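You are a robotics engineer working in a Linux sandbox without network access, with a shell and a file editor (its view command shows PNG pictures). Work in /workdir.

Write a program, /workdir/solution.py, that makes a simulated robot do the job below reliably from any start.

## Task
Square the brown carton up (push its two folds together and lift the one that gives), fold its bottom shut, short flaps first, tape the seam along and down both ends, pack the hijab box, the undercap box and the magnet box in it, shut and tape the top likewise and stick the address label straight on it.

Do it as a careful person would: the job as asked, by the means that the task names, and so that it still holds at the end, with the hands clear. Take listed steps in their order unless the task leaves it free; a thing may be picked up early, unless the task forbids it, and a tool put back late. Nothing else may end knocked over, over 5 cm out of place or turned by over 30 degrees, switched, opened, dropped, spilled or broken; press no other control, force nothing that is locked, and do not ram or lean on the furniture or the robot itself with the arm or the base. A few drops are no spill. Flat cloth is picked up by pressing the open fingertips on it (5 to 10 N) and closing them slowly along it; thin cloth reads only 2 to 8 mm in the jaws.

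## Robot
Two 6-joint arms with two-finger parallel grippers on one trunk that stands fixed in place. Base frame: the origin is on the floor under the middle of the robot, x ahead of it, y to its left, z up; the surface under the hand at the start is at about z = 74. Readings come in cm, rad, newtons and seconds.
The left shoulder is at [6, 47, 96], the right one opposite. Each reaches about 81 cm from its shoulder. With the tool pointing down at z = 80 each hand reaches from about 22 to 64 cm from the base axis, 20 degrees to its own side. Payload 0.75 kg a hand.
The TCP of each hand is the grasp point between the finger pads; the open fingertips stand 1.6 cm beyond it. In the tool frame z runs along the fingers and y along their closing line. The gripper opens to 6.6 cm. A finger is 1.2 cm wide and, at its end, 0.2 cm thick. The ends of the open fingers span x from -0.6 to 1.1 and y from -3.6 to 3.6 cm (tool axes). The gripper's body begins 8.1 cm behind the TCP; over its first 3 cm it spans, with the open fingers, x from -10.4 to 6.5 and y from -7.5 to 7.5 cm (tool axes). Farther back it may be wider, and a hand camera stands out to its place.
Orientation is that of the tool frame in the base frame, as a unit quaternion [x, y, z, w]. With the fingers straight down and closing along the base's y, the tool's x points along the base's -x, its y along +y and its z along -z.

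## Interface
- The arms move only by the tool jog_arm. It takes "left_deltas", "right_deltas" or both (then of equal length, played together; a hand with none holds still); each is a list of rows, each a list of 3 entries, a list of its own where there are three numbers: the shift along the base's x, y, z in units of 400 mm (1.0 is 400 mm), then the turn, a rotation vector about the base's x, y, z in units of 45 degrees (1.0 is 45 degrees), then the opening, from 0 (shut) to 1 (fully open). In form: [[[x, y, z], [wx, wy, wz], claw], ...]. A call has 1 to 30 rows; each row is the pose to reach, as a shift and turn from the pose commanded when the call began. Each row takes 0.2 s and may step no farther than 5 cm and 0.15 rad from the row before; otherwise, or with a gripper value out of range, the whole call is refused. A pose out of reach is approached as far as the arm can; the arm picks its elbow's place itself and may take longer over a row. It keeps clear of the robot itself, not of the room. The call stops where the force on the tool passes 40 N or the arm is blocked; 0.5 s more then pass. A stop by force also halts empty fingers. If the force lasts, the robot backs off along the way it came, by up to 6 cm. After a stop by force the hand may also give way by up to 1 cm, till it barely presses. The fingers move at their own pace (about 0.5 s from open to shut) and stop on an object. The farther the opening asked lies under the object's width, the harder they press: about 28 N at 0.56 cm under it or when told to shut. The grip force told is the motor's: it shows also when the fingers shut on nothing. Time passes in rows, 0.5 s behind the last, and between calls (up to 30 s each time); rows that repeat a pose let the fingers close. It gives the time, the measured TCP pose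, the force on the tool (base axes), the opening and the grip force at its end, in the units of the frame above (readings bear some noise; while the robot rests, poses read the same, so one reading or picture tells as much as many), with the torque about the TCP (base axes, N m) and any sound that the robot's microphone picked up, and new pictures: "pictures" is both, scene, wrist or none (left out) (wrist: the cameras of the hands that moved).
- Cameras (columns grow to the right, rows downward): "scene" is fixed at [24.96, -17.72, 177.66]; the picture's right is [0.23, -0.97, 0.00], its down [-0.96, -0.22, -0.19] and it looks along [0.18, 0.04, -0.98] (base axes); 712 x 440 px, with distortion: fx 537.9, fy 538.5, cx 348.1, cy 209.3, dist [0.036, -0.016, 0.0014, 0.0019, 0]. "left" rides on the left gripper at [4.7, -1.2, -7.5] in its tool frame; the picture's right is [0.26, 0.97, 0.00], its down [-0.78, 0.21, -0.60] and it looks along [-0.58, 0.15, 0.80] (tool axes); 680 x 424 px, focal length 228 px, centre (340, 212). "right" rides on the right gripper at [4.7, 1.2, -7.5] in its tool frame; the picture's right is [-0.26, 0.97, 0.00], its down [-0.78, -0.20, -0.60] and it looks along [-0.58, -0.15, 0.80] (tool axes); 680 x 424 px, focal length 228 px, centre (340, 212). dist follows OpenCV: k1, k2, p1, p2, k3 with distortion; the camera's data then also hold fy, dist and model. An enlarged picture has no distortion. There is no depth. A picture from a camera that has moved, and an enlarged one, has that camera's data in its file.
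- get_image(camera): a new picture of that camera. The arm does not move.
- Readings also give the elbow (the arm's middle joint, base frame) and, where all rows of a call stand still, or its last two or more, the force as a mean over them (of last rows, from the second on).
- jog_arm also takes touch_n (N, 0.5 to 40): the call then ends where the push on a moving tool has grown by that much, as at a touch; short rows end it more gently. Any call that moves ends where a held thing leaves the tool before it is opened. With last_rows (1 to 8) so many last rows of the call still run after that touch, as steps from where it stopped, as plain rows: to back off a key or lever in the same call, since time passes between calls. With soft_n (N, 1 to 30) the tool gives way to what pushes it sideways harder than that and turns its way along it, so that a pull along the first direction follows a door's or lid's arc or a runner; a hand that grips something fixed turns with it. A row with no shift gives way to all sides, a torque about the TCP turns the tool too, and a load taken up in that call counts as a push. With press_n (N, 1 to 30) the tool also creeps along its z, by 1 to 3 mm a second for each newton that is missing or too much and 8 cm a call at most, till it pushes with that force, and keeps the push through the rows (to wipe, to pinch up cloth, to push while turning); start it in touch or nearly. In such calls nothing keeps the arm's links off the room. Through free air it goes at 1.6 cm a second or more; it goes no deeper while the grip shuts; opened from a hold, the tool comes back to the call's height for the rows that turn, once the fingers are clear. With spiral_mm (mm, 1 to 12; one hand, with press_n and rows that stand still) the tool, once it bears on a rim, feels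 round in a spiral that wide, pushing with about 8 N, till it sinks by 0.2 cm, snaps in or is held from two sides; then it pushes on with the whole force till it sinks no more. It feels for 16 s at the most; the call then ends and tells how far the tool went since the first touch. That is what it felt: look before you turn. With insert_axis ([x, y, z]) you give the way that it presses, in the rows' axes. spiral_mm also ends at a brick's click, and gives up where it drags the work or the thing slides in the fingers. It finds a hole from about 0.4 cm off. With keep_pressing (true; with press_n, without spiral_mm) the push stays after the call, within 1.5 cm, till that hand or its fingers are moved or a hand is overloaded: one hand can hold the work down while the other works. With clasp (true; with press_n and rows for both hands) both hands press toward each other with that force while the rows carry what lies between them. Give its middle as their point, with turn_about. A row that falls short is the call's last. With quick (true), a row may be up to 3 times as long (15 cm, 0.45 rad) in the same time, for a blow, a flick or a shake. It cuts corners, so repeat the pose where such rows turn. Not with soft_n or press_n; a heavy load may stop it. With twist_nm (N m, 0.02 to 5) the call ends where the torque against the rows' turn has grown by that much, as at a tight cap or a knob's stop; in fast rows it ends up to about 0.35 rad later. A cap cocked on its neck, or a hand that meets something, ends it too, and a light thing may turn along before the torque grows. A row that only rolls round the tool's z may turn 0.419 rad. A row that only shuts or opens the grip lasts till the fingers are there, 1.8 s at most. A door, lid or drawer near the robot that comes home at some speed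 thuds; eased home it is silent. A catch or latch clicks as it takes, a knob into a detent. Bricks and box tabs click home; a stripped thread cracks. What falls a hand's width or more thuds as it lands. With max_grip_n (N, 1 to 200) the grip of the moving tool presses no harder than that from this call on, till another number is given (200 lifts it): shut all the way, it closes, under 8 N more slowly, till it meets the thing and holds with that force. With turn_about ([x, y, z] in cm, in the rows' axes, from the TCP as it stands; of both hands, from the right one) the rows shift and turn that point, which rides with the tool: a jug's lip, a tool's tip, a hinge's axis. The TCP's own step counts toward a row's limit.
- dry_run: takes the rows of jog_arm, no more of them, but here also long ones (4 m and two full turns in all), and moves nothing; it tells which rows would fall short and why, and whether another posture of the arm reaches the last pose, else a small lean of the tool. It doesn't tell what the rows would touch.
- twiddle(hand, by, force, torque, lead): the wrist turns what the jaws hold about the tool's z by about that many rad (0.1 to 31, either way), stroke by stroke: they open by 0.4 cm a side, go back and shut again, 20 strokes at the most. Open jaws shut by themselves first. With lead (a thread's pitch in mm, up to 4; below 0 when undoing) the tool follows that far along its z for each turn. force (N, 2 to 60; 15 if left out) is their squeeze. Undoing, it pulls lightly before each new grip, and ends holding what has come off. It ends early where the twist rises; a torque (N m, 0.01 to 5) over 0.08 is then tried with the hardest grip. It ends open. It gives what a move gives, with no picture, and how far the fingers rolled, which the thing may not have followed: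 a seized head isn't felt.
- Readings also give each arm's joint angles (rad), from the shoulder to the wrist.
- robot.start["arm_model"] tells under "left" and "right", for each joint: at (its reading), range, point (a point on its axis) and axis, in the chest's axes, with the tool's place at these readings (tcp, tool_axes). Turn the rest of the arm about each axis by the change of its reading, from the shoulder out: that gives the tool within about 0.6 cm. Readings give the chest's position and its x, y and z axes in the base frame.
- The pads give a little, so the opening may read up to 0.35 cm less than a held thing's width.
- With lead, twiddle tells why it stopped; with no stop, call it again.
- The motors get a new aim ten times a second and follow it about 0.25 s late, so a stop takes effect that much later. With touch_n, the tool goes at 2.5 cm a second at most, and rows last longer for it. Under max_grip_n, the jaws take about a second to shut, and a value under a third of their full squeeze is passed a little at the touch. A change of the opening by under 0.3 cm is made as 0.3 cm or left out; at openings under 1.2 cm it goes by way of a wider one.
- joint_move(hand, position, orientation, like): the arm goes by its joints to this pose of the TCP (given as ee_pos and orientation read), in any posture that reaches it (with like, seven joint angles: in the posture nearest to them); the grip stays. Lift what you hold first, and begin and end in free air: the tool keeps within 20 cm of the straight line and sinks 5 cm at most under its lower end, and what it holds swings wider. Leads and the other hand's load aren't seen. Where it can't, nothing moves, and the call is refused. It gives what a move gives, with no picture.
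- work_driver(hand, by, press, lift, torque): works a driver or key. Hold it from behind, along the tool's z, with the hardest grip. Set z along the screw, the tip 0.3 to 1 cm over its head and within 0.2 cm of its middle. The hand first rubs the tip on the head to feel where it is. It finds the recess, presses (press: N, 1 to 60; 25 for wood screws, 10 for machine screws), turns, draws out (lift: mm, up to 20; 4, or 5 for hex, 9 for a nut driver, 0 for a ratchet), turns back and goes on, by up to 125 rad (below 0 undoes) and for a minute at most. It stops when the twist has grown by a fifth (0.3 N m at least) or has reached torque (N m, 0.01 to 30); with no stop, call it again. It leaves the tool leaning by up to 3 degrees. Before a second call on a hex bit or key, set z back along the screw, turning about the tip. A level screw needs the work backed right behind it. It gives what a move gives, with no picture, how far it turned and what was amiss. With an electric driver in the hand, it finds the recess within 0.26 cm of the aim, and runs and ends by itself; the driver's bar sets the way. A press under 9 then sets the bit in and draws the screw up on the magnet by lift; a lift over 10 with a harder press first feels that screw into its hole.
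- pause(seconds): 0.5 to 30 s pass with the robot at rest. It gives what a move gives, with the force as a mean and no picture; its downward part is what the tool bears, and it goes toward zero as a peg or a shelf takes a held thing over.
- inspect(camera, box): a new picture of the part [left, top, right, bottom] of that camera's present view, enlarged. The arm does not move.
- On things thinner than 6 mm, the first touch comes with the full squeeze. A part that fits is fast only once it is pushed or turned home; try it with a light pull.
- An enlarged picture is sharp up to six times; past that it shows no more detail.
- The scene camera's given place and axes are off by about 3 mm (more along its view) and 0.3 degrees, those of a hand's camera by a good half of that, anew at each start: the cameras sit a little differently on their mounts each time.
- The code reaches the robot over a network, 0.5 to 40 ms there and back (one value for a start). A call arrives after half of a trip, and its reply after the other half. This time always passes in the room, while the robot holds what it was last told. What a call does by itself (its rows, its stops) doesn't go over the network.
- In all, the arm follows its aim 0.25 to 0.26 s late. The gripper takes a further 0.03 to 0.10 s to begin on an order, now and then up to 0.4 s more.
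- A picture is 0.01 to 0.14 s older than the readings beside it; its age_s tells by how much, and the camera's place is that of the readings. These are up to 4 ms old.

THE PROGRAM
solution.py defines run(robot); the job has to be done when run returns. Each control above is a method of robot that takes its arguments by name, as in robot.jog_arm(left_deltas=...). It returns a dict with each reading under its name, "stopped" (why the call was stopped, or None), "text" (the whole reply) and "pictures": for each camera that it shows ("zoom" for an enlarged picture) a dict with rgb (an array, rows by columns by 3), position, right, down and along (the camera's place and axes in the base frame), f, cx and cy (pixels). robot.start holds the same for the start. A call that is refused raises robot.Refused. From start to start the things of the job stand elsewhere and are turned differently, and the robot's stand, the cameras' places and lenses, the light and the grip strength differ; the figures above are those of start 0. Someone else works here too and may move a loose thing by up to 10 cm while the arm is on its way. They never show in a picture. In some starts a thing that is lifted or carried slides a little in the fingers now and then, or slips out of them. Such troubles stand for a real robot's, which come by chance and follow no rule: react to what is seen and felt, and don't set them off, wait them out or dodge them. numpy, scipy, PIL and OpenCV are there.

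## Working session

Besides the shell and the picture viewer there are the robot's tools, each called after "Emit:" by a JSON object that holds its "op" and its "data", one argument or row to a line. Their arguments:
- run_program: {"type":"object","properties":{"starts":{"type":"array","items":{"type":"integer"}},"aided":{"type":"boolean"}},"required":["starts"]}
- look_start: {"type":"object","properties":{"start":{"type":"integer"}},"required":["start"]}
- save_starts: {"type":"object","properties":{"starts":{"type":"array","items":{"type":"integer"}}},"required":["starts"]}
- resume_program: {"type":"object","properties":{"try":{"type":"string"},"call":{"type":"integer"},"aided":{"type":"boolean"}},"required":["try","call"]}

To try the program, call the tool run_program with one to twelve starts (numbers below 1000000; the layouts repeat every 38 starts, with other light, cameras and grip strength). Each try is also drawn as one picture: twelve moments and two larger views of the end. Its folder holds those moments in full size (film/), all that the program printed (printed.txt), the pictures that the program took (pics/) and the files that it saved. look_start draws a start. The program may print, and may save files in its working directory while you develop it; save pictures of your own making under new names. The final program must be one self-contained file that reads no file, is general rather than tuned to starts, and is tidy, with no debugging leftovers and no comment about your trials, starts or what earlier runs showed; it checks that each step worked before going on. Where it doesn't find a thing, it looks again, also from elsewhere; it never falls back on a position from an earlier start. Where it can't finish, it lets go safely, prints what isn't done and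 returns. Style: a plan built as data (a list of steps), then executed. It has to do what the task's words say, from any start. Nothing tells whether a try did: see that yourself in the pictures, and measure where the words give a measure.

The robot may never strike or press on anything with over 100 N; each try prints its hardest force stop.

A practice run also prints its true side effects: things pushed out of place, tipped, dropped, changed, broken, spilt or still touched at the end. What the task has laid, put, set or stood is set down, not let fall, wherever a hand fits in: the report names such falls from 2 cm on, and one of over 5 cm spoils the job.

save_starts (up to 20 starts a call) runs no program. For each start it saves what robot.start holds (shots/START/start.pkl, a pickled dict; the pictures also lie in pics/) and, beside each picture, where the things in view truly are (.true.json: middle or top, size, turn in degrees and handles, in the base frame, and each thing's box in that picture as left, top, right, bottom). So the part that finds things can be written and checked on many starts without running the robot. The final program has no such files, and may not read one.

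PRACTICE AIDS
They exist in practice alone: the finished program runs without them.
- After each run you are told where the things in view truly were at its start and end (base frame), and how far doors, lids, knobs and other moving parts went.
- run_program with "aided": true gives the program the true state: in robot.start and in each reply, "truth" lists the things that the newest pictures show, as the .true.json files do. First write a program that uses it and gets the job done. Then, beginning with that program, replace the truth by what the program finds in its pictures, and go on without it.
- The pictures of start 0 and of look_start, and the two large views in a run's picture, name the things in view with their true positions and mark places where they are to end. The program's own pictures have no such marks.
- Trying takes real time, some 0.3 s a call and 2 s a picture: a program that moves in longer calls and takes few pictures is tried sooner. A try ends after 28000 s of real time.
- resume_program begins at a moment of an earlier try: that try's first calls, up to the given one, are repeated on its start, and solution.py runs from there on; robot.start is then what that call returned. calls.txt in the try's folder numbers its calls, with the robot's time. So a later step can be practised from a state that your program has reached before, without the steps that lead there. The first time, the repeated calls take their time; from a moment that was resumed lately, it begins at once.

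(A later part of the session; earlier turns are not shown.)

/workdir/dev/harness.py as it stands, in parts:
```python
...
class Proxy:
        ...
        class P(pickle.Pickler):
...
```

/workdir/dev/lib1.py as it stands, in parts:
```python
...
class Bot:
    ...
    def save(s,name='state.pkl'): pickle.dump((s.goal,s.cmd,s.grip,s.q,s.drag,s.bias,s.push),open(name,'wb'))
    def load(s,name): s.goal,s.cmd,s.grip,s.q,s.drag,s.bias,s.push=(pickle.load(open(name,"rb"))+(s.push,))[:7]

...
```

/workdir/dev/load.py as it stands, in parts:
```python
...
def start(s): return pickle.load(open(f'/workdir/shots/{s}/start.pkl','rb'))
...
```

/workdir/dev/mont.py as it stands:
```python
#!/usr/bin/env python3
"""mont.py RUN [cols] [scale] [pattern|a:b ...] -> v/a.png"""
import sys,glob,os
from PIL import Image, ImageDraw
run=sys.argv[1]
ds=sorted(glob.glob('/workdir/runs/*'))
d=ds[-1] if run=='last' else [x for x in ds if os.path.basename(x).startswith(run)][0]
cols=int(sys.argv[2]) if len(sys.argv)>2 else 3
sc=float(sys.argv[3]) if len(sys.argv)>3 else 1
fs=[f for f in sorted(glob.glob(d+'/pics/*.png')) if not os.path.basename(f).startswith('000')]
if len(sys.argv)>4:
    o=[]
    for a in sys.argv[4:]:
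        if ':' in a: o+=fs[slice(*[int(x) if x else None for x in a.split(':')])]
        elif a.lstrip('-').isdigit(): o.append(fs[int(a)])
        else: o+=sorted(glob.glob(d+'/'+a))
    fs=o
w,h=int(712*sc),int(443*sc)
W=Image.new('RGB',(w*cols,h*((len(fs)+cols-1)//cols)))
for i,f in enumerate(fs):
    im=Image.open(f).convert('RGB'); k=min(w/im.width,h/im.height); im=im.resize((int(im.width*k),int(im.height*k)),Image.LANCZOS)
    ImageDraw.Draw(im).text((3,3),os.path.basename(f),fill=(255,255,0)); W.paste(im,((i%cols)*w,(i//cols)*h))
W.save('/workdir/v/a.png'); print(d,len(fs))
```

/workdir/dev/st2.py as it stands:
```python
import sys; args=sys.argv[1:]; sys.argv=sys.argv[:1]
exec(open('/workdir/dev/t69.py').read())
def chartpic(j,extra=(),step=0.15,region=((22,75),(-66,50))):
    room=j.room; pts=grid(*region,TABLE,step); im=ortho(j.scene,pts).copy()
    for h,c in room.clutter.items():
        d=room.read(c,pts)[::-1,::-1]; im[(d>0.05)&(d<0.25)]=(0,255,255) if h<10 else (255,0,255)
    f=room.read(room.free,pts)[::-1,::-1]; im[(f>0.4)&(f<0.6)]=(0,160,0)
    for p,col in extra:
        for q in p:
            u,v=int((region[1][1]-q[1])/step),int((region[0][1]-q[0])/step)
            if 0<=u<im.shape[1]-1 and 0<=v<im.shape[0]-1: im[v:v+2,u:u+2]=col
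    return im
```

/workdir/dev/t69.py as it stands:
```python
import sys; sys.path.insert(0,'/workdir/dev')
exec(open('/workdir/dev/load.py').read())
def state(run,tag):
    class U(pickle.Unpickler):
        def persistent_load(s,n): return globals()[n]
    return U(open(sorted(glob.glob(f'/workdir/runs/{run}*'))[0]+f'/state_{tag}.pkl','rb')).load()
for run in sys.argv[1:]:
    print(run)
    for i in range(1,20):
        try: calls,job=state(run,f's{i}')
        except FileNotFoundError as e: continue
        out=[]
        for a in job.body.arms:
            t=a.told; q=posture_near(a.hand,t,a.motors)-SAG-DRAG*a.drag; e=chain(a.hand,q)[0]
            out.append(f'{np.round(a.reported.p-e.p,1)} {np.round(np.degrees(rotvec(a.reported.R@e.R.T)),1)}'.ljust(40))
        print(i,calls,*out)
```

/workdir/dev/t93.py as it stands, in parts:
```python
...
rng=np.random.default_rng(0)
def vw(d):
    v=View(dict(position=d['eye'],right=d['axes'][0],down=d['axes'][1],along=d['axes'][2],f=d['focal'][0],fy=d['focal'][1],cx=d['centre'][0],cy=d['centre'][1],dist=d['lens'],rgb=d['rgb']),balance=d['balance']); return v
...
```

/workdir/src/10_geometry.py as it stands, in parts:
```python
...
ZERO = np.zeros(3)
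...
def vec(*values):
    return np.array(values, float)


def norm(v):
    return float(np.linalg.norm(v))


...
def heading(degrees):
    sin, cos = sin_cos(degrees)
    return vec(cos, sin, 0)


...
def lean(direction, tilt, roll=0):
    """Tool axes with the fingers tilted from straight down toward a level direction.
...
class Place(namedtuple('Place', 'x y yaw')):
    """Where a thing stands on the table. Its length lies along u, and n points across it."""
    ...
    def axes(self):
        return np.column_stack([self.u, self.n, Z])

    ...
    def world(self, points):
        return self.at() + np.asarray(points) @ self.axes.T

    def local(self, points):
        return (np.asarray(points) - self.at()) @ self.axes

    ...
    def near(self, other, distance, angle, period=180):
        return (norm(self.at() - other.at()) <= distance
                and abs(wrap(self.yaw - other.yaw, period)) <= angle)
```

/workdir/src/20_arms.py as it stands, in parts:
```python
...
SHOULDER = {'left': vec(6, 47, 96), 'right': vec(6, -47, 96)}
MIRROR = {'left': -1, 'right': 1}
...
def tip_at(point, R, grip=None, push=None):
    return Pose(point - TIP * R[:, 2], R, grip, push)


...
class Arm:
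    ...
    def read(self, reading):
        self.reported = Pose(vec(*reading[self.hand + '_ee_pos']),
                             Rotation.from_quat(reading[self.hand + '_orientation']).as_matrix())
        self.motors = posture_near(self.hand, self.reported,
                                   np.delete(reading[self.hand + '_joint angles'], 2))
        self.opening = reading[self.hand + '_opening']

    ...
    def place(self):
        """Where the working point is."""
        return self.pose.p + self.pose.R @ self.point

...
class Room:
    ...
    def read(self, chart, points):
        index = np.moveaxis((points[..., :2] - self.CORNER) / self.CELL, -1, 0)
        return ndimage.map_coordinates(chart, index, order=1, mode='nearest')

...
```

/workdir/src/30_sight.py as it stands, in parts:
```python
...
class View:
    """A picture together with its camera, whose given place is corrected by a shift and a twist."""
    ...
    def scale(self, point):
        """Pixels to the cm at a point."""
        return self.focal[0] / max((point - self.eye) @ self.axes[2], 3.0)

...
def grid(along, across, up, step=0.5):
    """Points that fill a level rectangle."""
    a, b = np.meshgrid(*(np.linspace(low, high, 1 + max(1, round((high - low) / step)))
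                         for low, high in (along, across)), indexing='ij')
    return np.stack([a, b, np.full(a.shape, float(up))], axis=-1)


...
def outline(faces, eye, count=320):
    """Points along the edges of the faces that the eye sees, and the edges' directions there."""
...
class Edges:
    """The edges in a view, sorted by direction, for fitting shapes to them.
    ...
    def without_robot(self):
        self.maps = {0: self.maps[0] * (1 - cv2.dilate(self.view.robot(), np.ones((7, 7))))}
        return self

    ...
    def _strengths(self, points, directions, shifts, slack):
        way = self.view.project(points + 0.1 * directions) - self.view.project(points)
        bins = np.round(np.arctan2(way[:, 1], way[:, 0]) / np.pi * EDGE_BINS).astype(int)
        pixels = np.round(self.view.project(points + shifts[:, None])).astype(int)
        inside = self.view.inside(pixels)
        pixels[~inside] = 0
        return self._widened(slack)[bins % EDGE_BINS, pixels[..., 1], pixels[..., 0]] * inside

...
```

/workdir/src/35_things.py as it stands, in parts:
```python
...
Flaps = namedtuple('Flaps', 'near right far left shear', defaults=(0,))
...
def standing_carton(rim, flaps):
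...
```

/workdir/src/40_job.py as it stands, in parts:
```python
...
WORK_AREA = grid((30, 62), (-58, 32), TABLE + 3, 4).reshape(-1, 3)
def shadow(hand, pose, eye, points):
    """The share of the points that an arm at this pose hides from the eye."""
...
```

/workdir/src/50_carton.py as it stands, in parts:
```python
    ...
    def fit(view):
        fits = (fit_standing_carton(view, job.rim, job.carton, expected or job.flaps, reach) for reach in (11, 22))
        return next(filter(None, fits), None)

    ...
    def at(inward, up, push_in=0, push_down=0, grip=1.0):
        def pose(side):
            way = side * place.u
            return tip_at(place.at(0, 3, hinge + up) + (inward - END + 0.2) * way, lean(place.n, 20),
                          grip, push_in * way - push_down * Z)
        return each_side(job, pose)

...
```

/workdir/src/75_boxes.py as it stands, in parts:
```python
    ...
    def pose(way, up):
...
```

```bash
cd /workdir; cat > dev/t94.py <<'E'
exec(open('/workdir/dev/t93.py').read().split('def cases')[0])
C=pickle.load(open('/workdir/dev/confirms.pkl','rb'))[int(args[0])::2]
def strengths(e,faces,place,wide):
    pts,dirs=outline(faces,place.local(e.view.eye) if e.view is now else place.local(now.eye))
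    return e._strengths(place.world(pts),dirs@place.axes.T,ZERO[None],round(wide*e.view.scale(place.at())))[0]
for k in C:
    ref=vw(k['ref']); now=View(pic(k['pic']),*k['err']); P=Place(*k['place']); faces=standing_carton(k['rim'],Flaps(*k['flaps']))
    E=Edges(now).without_robot(); R=Edges(ref); eye=ref.eye.copy(); row=[]
    for synthetic in (0,1):
        d=rng.uniform(2,9)*heading(P.yaw+rng.choice([0,180,rng.uniform(0,360)]))*synthetic
        ref.eye=eye+d; Q=Place(P.x+d[0],P.y+d[1],P.yaw)
        seen,score=E.fit(faces,Q,10,20); here=E.fit(faces,Q,0.8,2)[1]
        sus=not seen.near(Q,1.5,4)
        new=np.maximum(strengths(E,faces,seen,0.2)-strengths(R,faces,seen,0.3),0).mean()
        old=np.maximum(strengths(E,faces,Q,0.2)-strengths(R,faces,Q,0.3),0).mean()
        print('S' if synthetic else 'R',k['run'],k['call'],int(sus),*np.round([norm(seen.at()-Q.at()),norm(seen.at()-P.at()),score,score/here,new,old],2),flush=True)
E
(timeout 500 python dev/t94.py 0 > /tmp/c0.txt & timeout 500 python dev/t94.py 1 > /tmp/c1.txt; wait); cat /tmp/c0.txt /tmp/c1.txt | awk '$1=="R" && $4==1' | cut -d' ' -f2,3,5-; cat /tmp/c0.txt /tmp/c1.txt | awk '$1=="S"{print $9, $8, $6, $5, $10}' | sort -n | head -24 | tr '\n' ';'; cat /tmp/c?.txt | wc -l
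```

```text
153_start17 269 3.74 3.74 0.33 1.22 0.02 0.01
153_start17 325 3.78 3.78 0.32 1.12 0.02 0.01
153_start17 615 3.6 3.6 0.33 1.16 0.03 0.0
153_start5 445 2.13 2.13 0.26 1.07 0.0 0.0
151_start6 652 0.75 0.75 0.38 1.02 0.04 0.01
151_start10 313 13.39 13.39 0.25 0.95 0.08 0.01
151_start10 577 5.71 5.71 0.31 1.11 0.03 0.01
151_start9 719 1.98 1.98 0.38 1.0 0.05 0.0
153_start17 241 3.87 3.87 0.3 1.32 0.02 0.0
153_start17 297 3.73 3.73 0.33 1.22 0.02 0.01
153_start17 435 0.55 0.55 0.36 0.99 0.02 0.01
153_start17 643 3.13 3.13 0.32 1.11 0.03 0.0
153_start31 385 0.74 0.74 0.29 0.95 0.01 0.01
153_start31 445 1.36 1.36 0.35 1.1 0.14 0.0
151_start6 669 0.35 0.35 0.45 1.06 0.04 0.01
151_start10 244 12.67 12.67 0.24 1.07 0.05 0.0
151_start10 479 4.04 4.04 0.33 1.02 0.04 0.0
0.04 1.44 13.06 10.57 0.0;0.08 1.0 4.28 2.68 0.02;0.08 1.47 3.53 7.63 0.02;0.09 1.13 1.16 7.88 0.02;0.09 1.59 0.27 6.94 0.01;0.11 1.08 0.42 2.28 0.03;0.12 1.54 0.26 6.72 0.0;0.12 1.56 0.38 6.21 0.02;0.13 1.72 0.45 5.15 0.01;0.14 1.31 0.95 6.07 0.02;0.14 1.33 0.21 3.49 0.01;0.15 1.1 0.53 1.84 0.03;0.15 1.72 0.18 5.18 0.0;0.15 1.78 0.47 6.22 0.01;0.16 4.38 0.58 8.27 0.0;0.17 1.3 0.05 4.89 0.01;0.17 1.41 0.34 2.33 0.04;0.17 1.54 0.28 7.22 0.03;0.17 2.69 2.09 3.86 0.0;0.18 1.09 0.05 2.45 0.03;0.18 1.37 0.23 3.14 0.02;0.18 1.41 1.34 5.21 0.01;0.18 2.32 0.19 3.37 0.0;0.19 1.43 0.2 3.1 0.01;250
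```

```bash
cd /workdir; for d in runs/14[6-9]* runs/15[1-3]*; do grep -A1 '^>> 3' $d/log.txt | tail -1 | sed -E 's/.*TRUE (\[[^]]*\]).*/\1/' | tr -d '\n' ; echo -n " ${d#runs/}; "; done | sed 's/_start/s/g'; echo; df -h /workdir | tail -1; cat dev/t31.py | head -50; cat src/10_geometry.py | sed -n 20,119p
```

```text
   fit_lying_carton ([42.1, -20.2, -88.8], 99) TRUE None {'rbf': 0, 'bbf': 0, 'rw': 93, 'bw': 87, 'rtf': 0} None 2.8s 146s0; [41.0, -14.6, -85.0] 146s2; [41.4, -8.7, -88.0] 146s4; [41.0, -11.8, -86.0] 146s5; [41.2, -17.9, -89.0] 146s6; [41.9, -12.3, -89.0] 146s9;  147s5;  148s5;  149s5; [40.4, -13.2, -86.0] 151s10; [41.9, -8.0, -86.0] 151s11;  151s12; [41.2, -8.4, -85.0] 151s13; [40.3, -17.6, -88.0] 151s14;  151s15;  151s16;  151s5; [41.6, -17.4, -91.0] 151s6; [40.9, -13.1, -84.0] 151s9;  152s16; [40.6, -7.3, -90.0] 153s11; [40.0, -9.7, -87.0] 153s12;  153s15; [40.7, -17.4, -86.0] 153s16; [41.3, -12.5, -94.0] 153s17;    fit_lying_carton ([41.4, -12.6, -89.4], 78) TRUE None {'rbf': 0, 'rw': 93, 'bbf': 0, 'bw': 87, 'rtf': 0, 'btf': 0} None 5.2s 153s31; [37.9, -19.8, -106.0] 153s37;    fit_lying_carton ([41.7, -6.9, -92.2], 90) TRUE None {'rbf': 0, 'rw': 93, 'bbf': 0, 'bw': 87, 'rtf': 0, 'btf': 0} None 6.8s 153s5; 
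/dev/vda        252G   13G   69G  16% /
from load import *
import time
EDGE={1:30,15:30,29:30,31:30,26:35}
def mock(s):
    j=Job.__new__(Job); j.room=Room(); j.left,j.right='left','right'; j.boxes={}; j.body=type('B',(),{'arms':[type('A',(),{'hand':h}) for h in('left','right')]}); j.rim=None; j.room.edge=EDGE.get(s,25); [j.room.blocks.pop(k) for k in Room.UNSEEN]
    T=things(s); D={t['name']:t for t in T}; P=lambda t:Place(*t['centre'][:2],t['yaw'])
    if 'brown carton' in D: j.carton=P(D['brown carton'])
    else: j.carton=fit_flat_carton(View(pic(tucked().get(s) or f'/workdir/shots/{s}/pics/000_scene.png')),Place(42,-14,-90),16,42)
    j.room.blocks['carton']=Block(j.carton.shifted(WIDTH/2),LENGTH+WIDTH,2*TUBE,1.3)
    l=P(D['address label']); j.label=l._replace(yaw=wrap(l.yaw+90,180))
    j.room.blocks['feeder']=Block(j.label.shifted(2.6),12,12,FEEDER_HEIGHT); j.room.blocks['label']=Block(j.label,*LABEL_SIZE,FEEDER_HEIGHT)
    g=json.load(open('/workdir/dev/guns.json'))[str(s)]
    if g: j.gun=Place(*g); note_gun(j)
    for b in BOXES: note_box(j,b,P(D[b.name]))
    by=next((t['centre'][1] for t in T if 'bracket' in t['name']),36)
    c=j.room.cells(); low=(c[...,1]>by-1.2)&(c[...,0]>j.room.edge+5)&(c[...,0]<j.room.edge+40)
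    j.room.chart(low,c[...,0]>70,~low&(c[...,0]>j.room.edge))
    return j
def outline_(im,place,l,w,col,P): cv2.polylines(im,[np.array([P(p) for p in place.world(slab((-l/2,l/2),(-w/2,w/2),0))])],True,col,1,cv2.LINE_AA)
if __name__=='__main__':
  ims=[]
  for s in (map(int,sys.argv[1:]) if sys.argv[1:] else range(38)):
    t0=time.time(); j=mock(s); j.squaring=squaring_place(j); o=f'{s:2} sq {j.squaring.y} '
    first=dict(j.boxes)
    for k in range(5):
      stuck=[b for b in BOXES if not any(possible_grasps(j,b,j.boxes[b],MOVABLE[1:]))]
      d=next(((b,d) for b in stuck for d in [nudging_plan(j,b)] if d),None)
      if d: b,(_,p,nu)=d; o+=f'nudge {b.name[0]} {nu.shift[:2].round()} '; note_box(j,b,nu.end); continue
      try: plan=choose_parking(j,[b for b in BOXES if b not in stuck])
      except Trouble: plan=None
      need=needed_points(j); o+=f'| {j.standing.y} {j.flipping.y} of {[p.y for p in flipping_places(j)]}'
      for b,g,w,e in plan or []: note_box(j,b,e); o+=f' {b.name[0]}{g.tilt} '
      if not stuck or not plan: break
    if plan is None or stuck: o+=' STUCK '+str([len(list(possible_grasps(j,b,j.boxes[b],[b.name]))) for b in BOXES])
    im=np.full((180,240,3),255,np.uint8); P=lambda p:(int((50-p[1])*3.5),int((70-p[0])*3.5))
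    im[j.room.free[(np.arange(180)[:,None]/-3.5*2+110).astype(int),(np.arange(240)[None]/-3.5*2+270).astype(int)]==0]=200
    for p in need: cv2.circle(im,P(p),1,(255,200,120),-1)
    for b in BOXES: outline_(im,first[b],*b.size[:2],(170,170,170),P)
    print(o,f'{time.time()-t0:.1f}s',flush=True)
    for b,col in zip(BOXES,((255,0,120),(0,160,0),(0,0,255))): outline_(im,j.boxes[b],*b.size[:2],col,P)
    f=j.room.blocks['feeder']; outline_(im,f.place,12,12,(0,0,0),P); cv2.putText(im,str(s),(3,14),0,.5,(0,0,0),1); ims.append(im)
  sheet(ims,7)
# --------------------------------------------------------------------------------------------

X, Y, Z = np.eye(3)
ZERO = np.zeros(3)
TABLE = 74.0


class Trouble(Exception):
    """A step did not go as planned."""


def vec(*values):
    return np.array(values, float)


def norm(v):
    return float(np.linalg.norm(v))


def unit(v):
    return np.asarray(v, float) / norm(v)


def sin_cos(degrees):
    return math.sin(math.radians(degrees)), math.cos(math.radians(degrees))


def heading(degrees):
    sin, cos = sin_cos(degrees)
    return vec(cos, sin, 0)


def bearing(v):
    return math.degrees(math.atan2(v[1], v[0]))


def wrap(angle, period=360):
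    return (angle + period / 2) % period - period / 2


def matrix(rotation_vector):
    return Rotation.from_rotvec(rotation_vector).as_matrix()


def rotvec(R):
    return Rotation.from_matrix(R).as_rotvec()


def turn(axis, degrees):
    return matrix(unit(axis) * math.radians(degrees))


def lean(direction, tilt, roll=0):
    """Tool axes with the fingers tilted from straight down toward a level direction.

    Without roll the fingers close across that direction and the camera hangs below them.
    """
    sin, cos = sin_cos(tilt)
    z, y = sin * direction - cos * Z, np.cross(Z, direction)
    return np.column_stack([np.cross(y, z), y, z]) @ turn(Z, roll)


class Place(namedtuple('Place', 'x y yaw')):
    """Where a thing stands on the table. Its length lies along u, and n points across it."""

    @property
    def u(self):
        return heading(self.yaw)

    @property
    def n(self):
        return heading(self.yaw + 90)

    @property
    def axes(self):
        return np.column_stack([self.u, self.n, Z])

    def at(self, along=0.0, across=0.0, up=0.0):
        return vec(self.x, self.y, TABLE) + self.axes @ (along, across, up)

    def world(self, points):
        return self.at() + np.asarray(points) @ self.axes.T

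    def local(self, points):
        return (np.asarray(points) - self.at()) @ self.axes

    def shifted(self, along=0.0, across=0.0):
        return Place(*self.at(along, across)[:2], self.yaw)

    def both_ways(self):
        return [self, self._replace(yaw=wrap(self.yaw + 180))]

    def toward(self, other, share):
        return Place(*(a + (b - a) * share for a, b in zip(self, other)))

    def near(self, other, distance, angle, period=180):
        return (norm(self.at() - other.at()) <= distance
                and abs(wrap(self.yaw - other.yaw, period)) <= angle)

grep: runs/147_start5/log.txt: No such file or directory
```

```bash
cd /workdir; python - <<'E'
from PIL import Image
ims=[Image.open(f).convert('RGB') for f in ['shots/15/pics/000_scene.png','runs/153_start15/pics/159_scene.png','shots/66/pics/000_scene.png','shots/53/pics/000_scene.png']]
W,H=570,352; o=Image.new('RGB',(2*W,2*H))
for i,m in enumerate(ims): o.paste(m.resize((W,H)),(i%2*W,i//2*H))
o.save('v/a.png')
E
```

```text
(no output)
```

View /workdir/v/a.png

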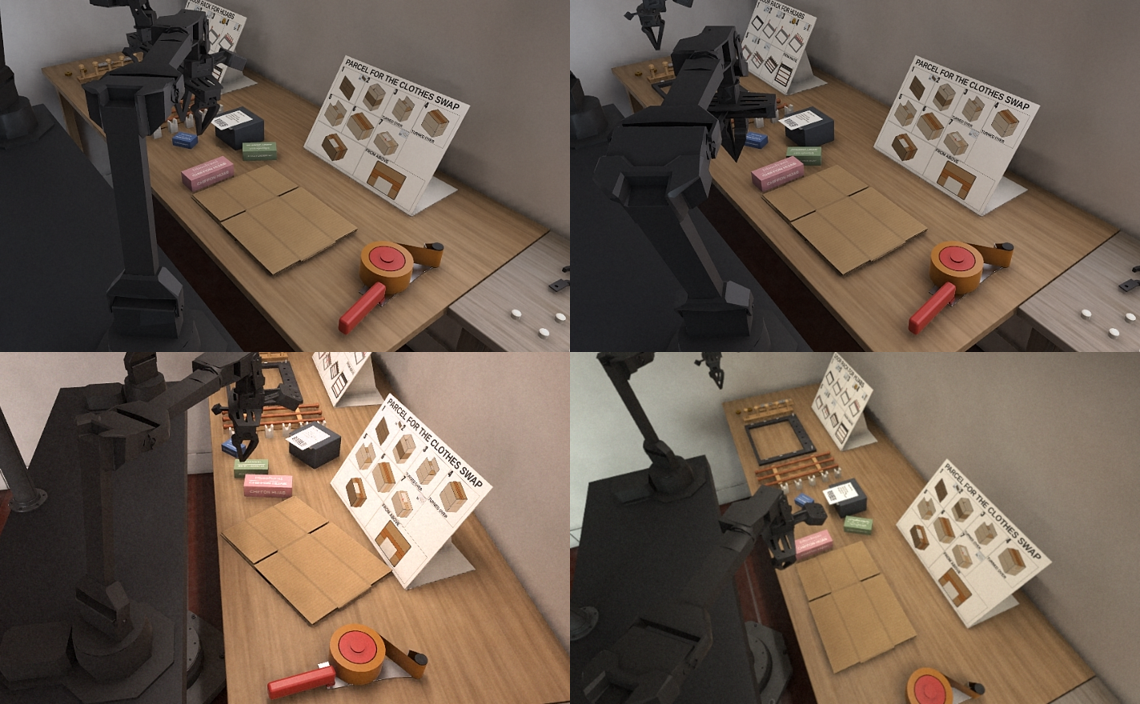

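```bash
cd /workdir; python dev/mont.py 153_start15 2 0.7 pics/161_scene.png pics/162_scene.png; cat > dev/t95.py <<'E'
exec(open('/workdir/dev/st2.py').read())
c,job=state('153_start15','s1'); eye=job.scene.eye
for P in (vec(48.5,26,76),vec(44,5,76),vec(35,15,76)):
  pts=P+grid((-6,6),(-6,6),0,2).reshape(-1,3); o=[]
  for swing,out,up in [(s,25,9) for s in (25,10,-10,-35,-60,-85,55,85)]+[(-84,42,9),(0,18,9),(25,18,9),(25,18,0),(0,48,9),(25,48,9),(60,48,9),(85,48,9)]:
    way=heading(swing*-1*-1*MIRROR['right']*-1*-1); way=heading(MIRROR['right']*swing); pose=tip_at(SHOULDER['right']+out*way+up*Z,lean(way,0))
    o.append(f'{swing},{out},{up}:{shadow("right",pose,eye,pts):.2f}')
  print(*o)
E
python dev/t95.py
```

```text
/workdir/runs/153_start15 2
25,25,9:0.71 10,25,9:0.43 -10,25,9:0.82 -35,25,9:1.00 -60,25,9:1.00 -85,25,9:1.00 55,25,9:0.94 85,25,9:0.31 -84,42,9:0.92 0,18,9:0.98 25,18,9:1.00 25,18,0:1.00 0,48,9:0.18 25,48,9:0.98 60,48,9:0.29 85,48,9:0.00
25,25,9:0.35 10,25,9:0.14 -10,25,9:0.00 -35,25,9:0.14 -60,25,9:0.94 -85,25,9:1.00 55,25,9:0.00 85,25,9:0.00 -84,42,9:1.00 0,18,9:0.96 25,18,9:1.00 25,18,0:1.00 0,48,9:0.94 25,48,9:0.90 60,48,9:0.00 85,48,9:0.00
25,25,9:0.10 10,25,9:0.06 -10,25,9:0.02 -35,25,9:0.29 -60,25,9:0.86 -85,25,9:1.00 55,25,9:0.80 85,25,9:0.82 -84,42,9:1.00 0,18,9:0.29 25,18,9:0.57 25,18,0:1.00 0,48,9:0.06 25,48,9:0.65 60,48,9:0.80 85,48,9:0.02
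```

View /workdir/v/a.png

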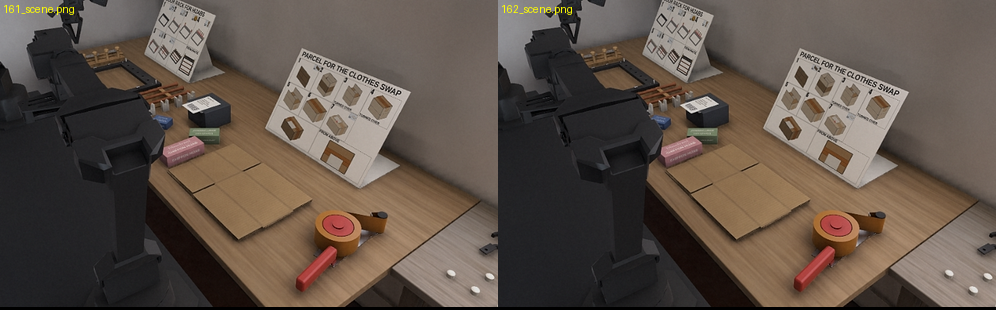

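```bash
cd /workdir; cat > dev/t95.py <<'E'
exec(open('/workdir/dev/st2.py').read())
for s in (15,66,6,53,12):
 eye=vec(*start(s)['pictures']['scene']['position']); hand='left' if s==12 else 'right'
 for pts in (vec(42,15,76)+grid((-14,14),(-14,14),0,2).reshape(-1,3),WORK_AREA):
  o=[]
  for swing,out,up in [(s,25,9) for s in (25,10,-10,-35,-60,-85,55,85)]+[(-84,42,9),(85,44,9),(70,44,9),(85,47,3)]:
    way=heading(MIRROR[hand]*swing); pose=tip_at(SHOULDER[hand]+out*way+up*Z,lean(way,0))
    o.append(f'{swing},{out}:{shadow(hand,pose,eye,pts):.2f}')
  print(s,*o)
print(pose.p)
E
python dev/t95.py
```

```text
15 25,25:0.49 10,25:0.34 -10,25:0.33 -35,25:0.54 -60,25:0.90 -85,25:1.00 55,25:0.53 85,25:0.43 -84,42:0.96 85,44:0.12 70,44:0.28 85,47:0.10
15 25,25:0.28 10,25:0.28 -10,25:0.32 -35,25:0.53 -60,25:0.89 -85,25:0.84 55,25:0.18 85,25:0.14 -84,42:0.87 85,44:0.03 70,44:0.09 85,47:0.02
66 25,25:0.63 10,25:0.80 -10,25:0.72 -35,25:0.12 -60,25:0.00 -85,25:0.00 55,25:0.03 85,25:0.00 -84,42:0.00 85,44:0.00 70,44:0.00 85,47:0.00
66 25,25:0.21 10,25:0.32 -10,25:0.40 -35,25:0.20 -60,25:0.00 -85,25:0.00 55,25:0.01 85,25:0.00 -84,42:0.00 85,44:0.00 70,44:0.00 85,47:0.00
6 25,25:0.48 10,25:0.12 -10,25:0.00 -35,25:0.00 -60,25:0.00 -85,25:0.00 55,25:0.50 85,25:0.00 -84,42:0.00 85,44:0.00 70,44:0.12 85,47:0.00
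6 25,25:0.31 10,25:0.33 -10,25:0.32 -35,25:0.22 -60,25:0.04 -85,25:0.00 55,25:0.17 85,25:0.00 -84,42:0.00 85,44:0.00 70,44:0.04 85,47:0.00
53 25,25:0.06 10,25:0.00 -10,25:0.00 -35,25:0.00 -60,25:0.00 -85,25:0.00 55,25:0.02 85,25:0.00 -84,42:0.00 85,44:0.00 70,44:0.01 85,47:0.00
53 25,25:0.15 10,25:0.20 -10,25:0.17 -35,25:0.03 -60,25:0.00 -85,25:0.00 55,25:0.00 85,25:0.00 -84,42:0.00 85,44:0.00 70,44:0.00 85,47:0.00
12 25,25:0.18 10,25:0.52 -10,25:0.87 -35,25:0.54 -60,25:0.00 -85,25:0.00 55,25:0.00 85,25:0.00 -84,42:0.00 85,44:0.00 70,44:0.00 85,47:0.00
12 25,25:0.43 10,25:0.54 -10,25:0.45 -35,25:0.16 -60,25:0.00 -85,25:0.00 55,25:0.07 85,25:0.00 -84,42:0.00 85,44:0.00 70,44:0.01 85,47:0.00
[ 10.1    0.18 100.6 ]
```

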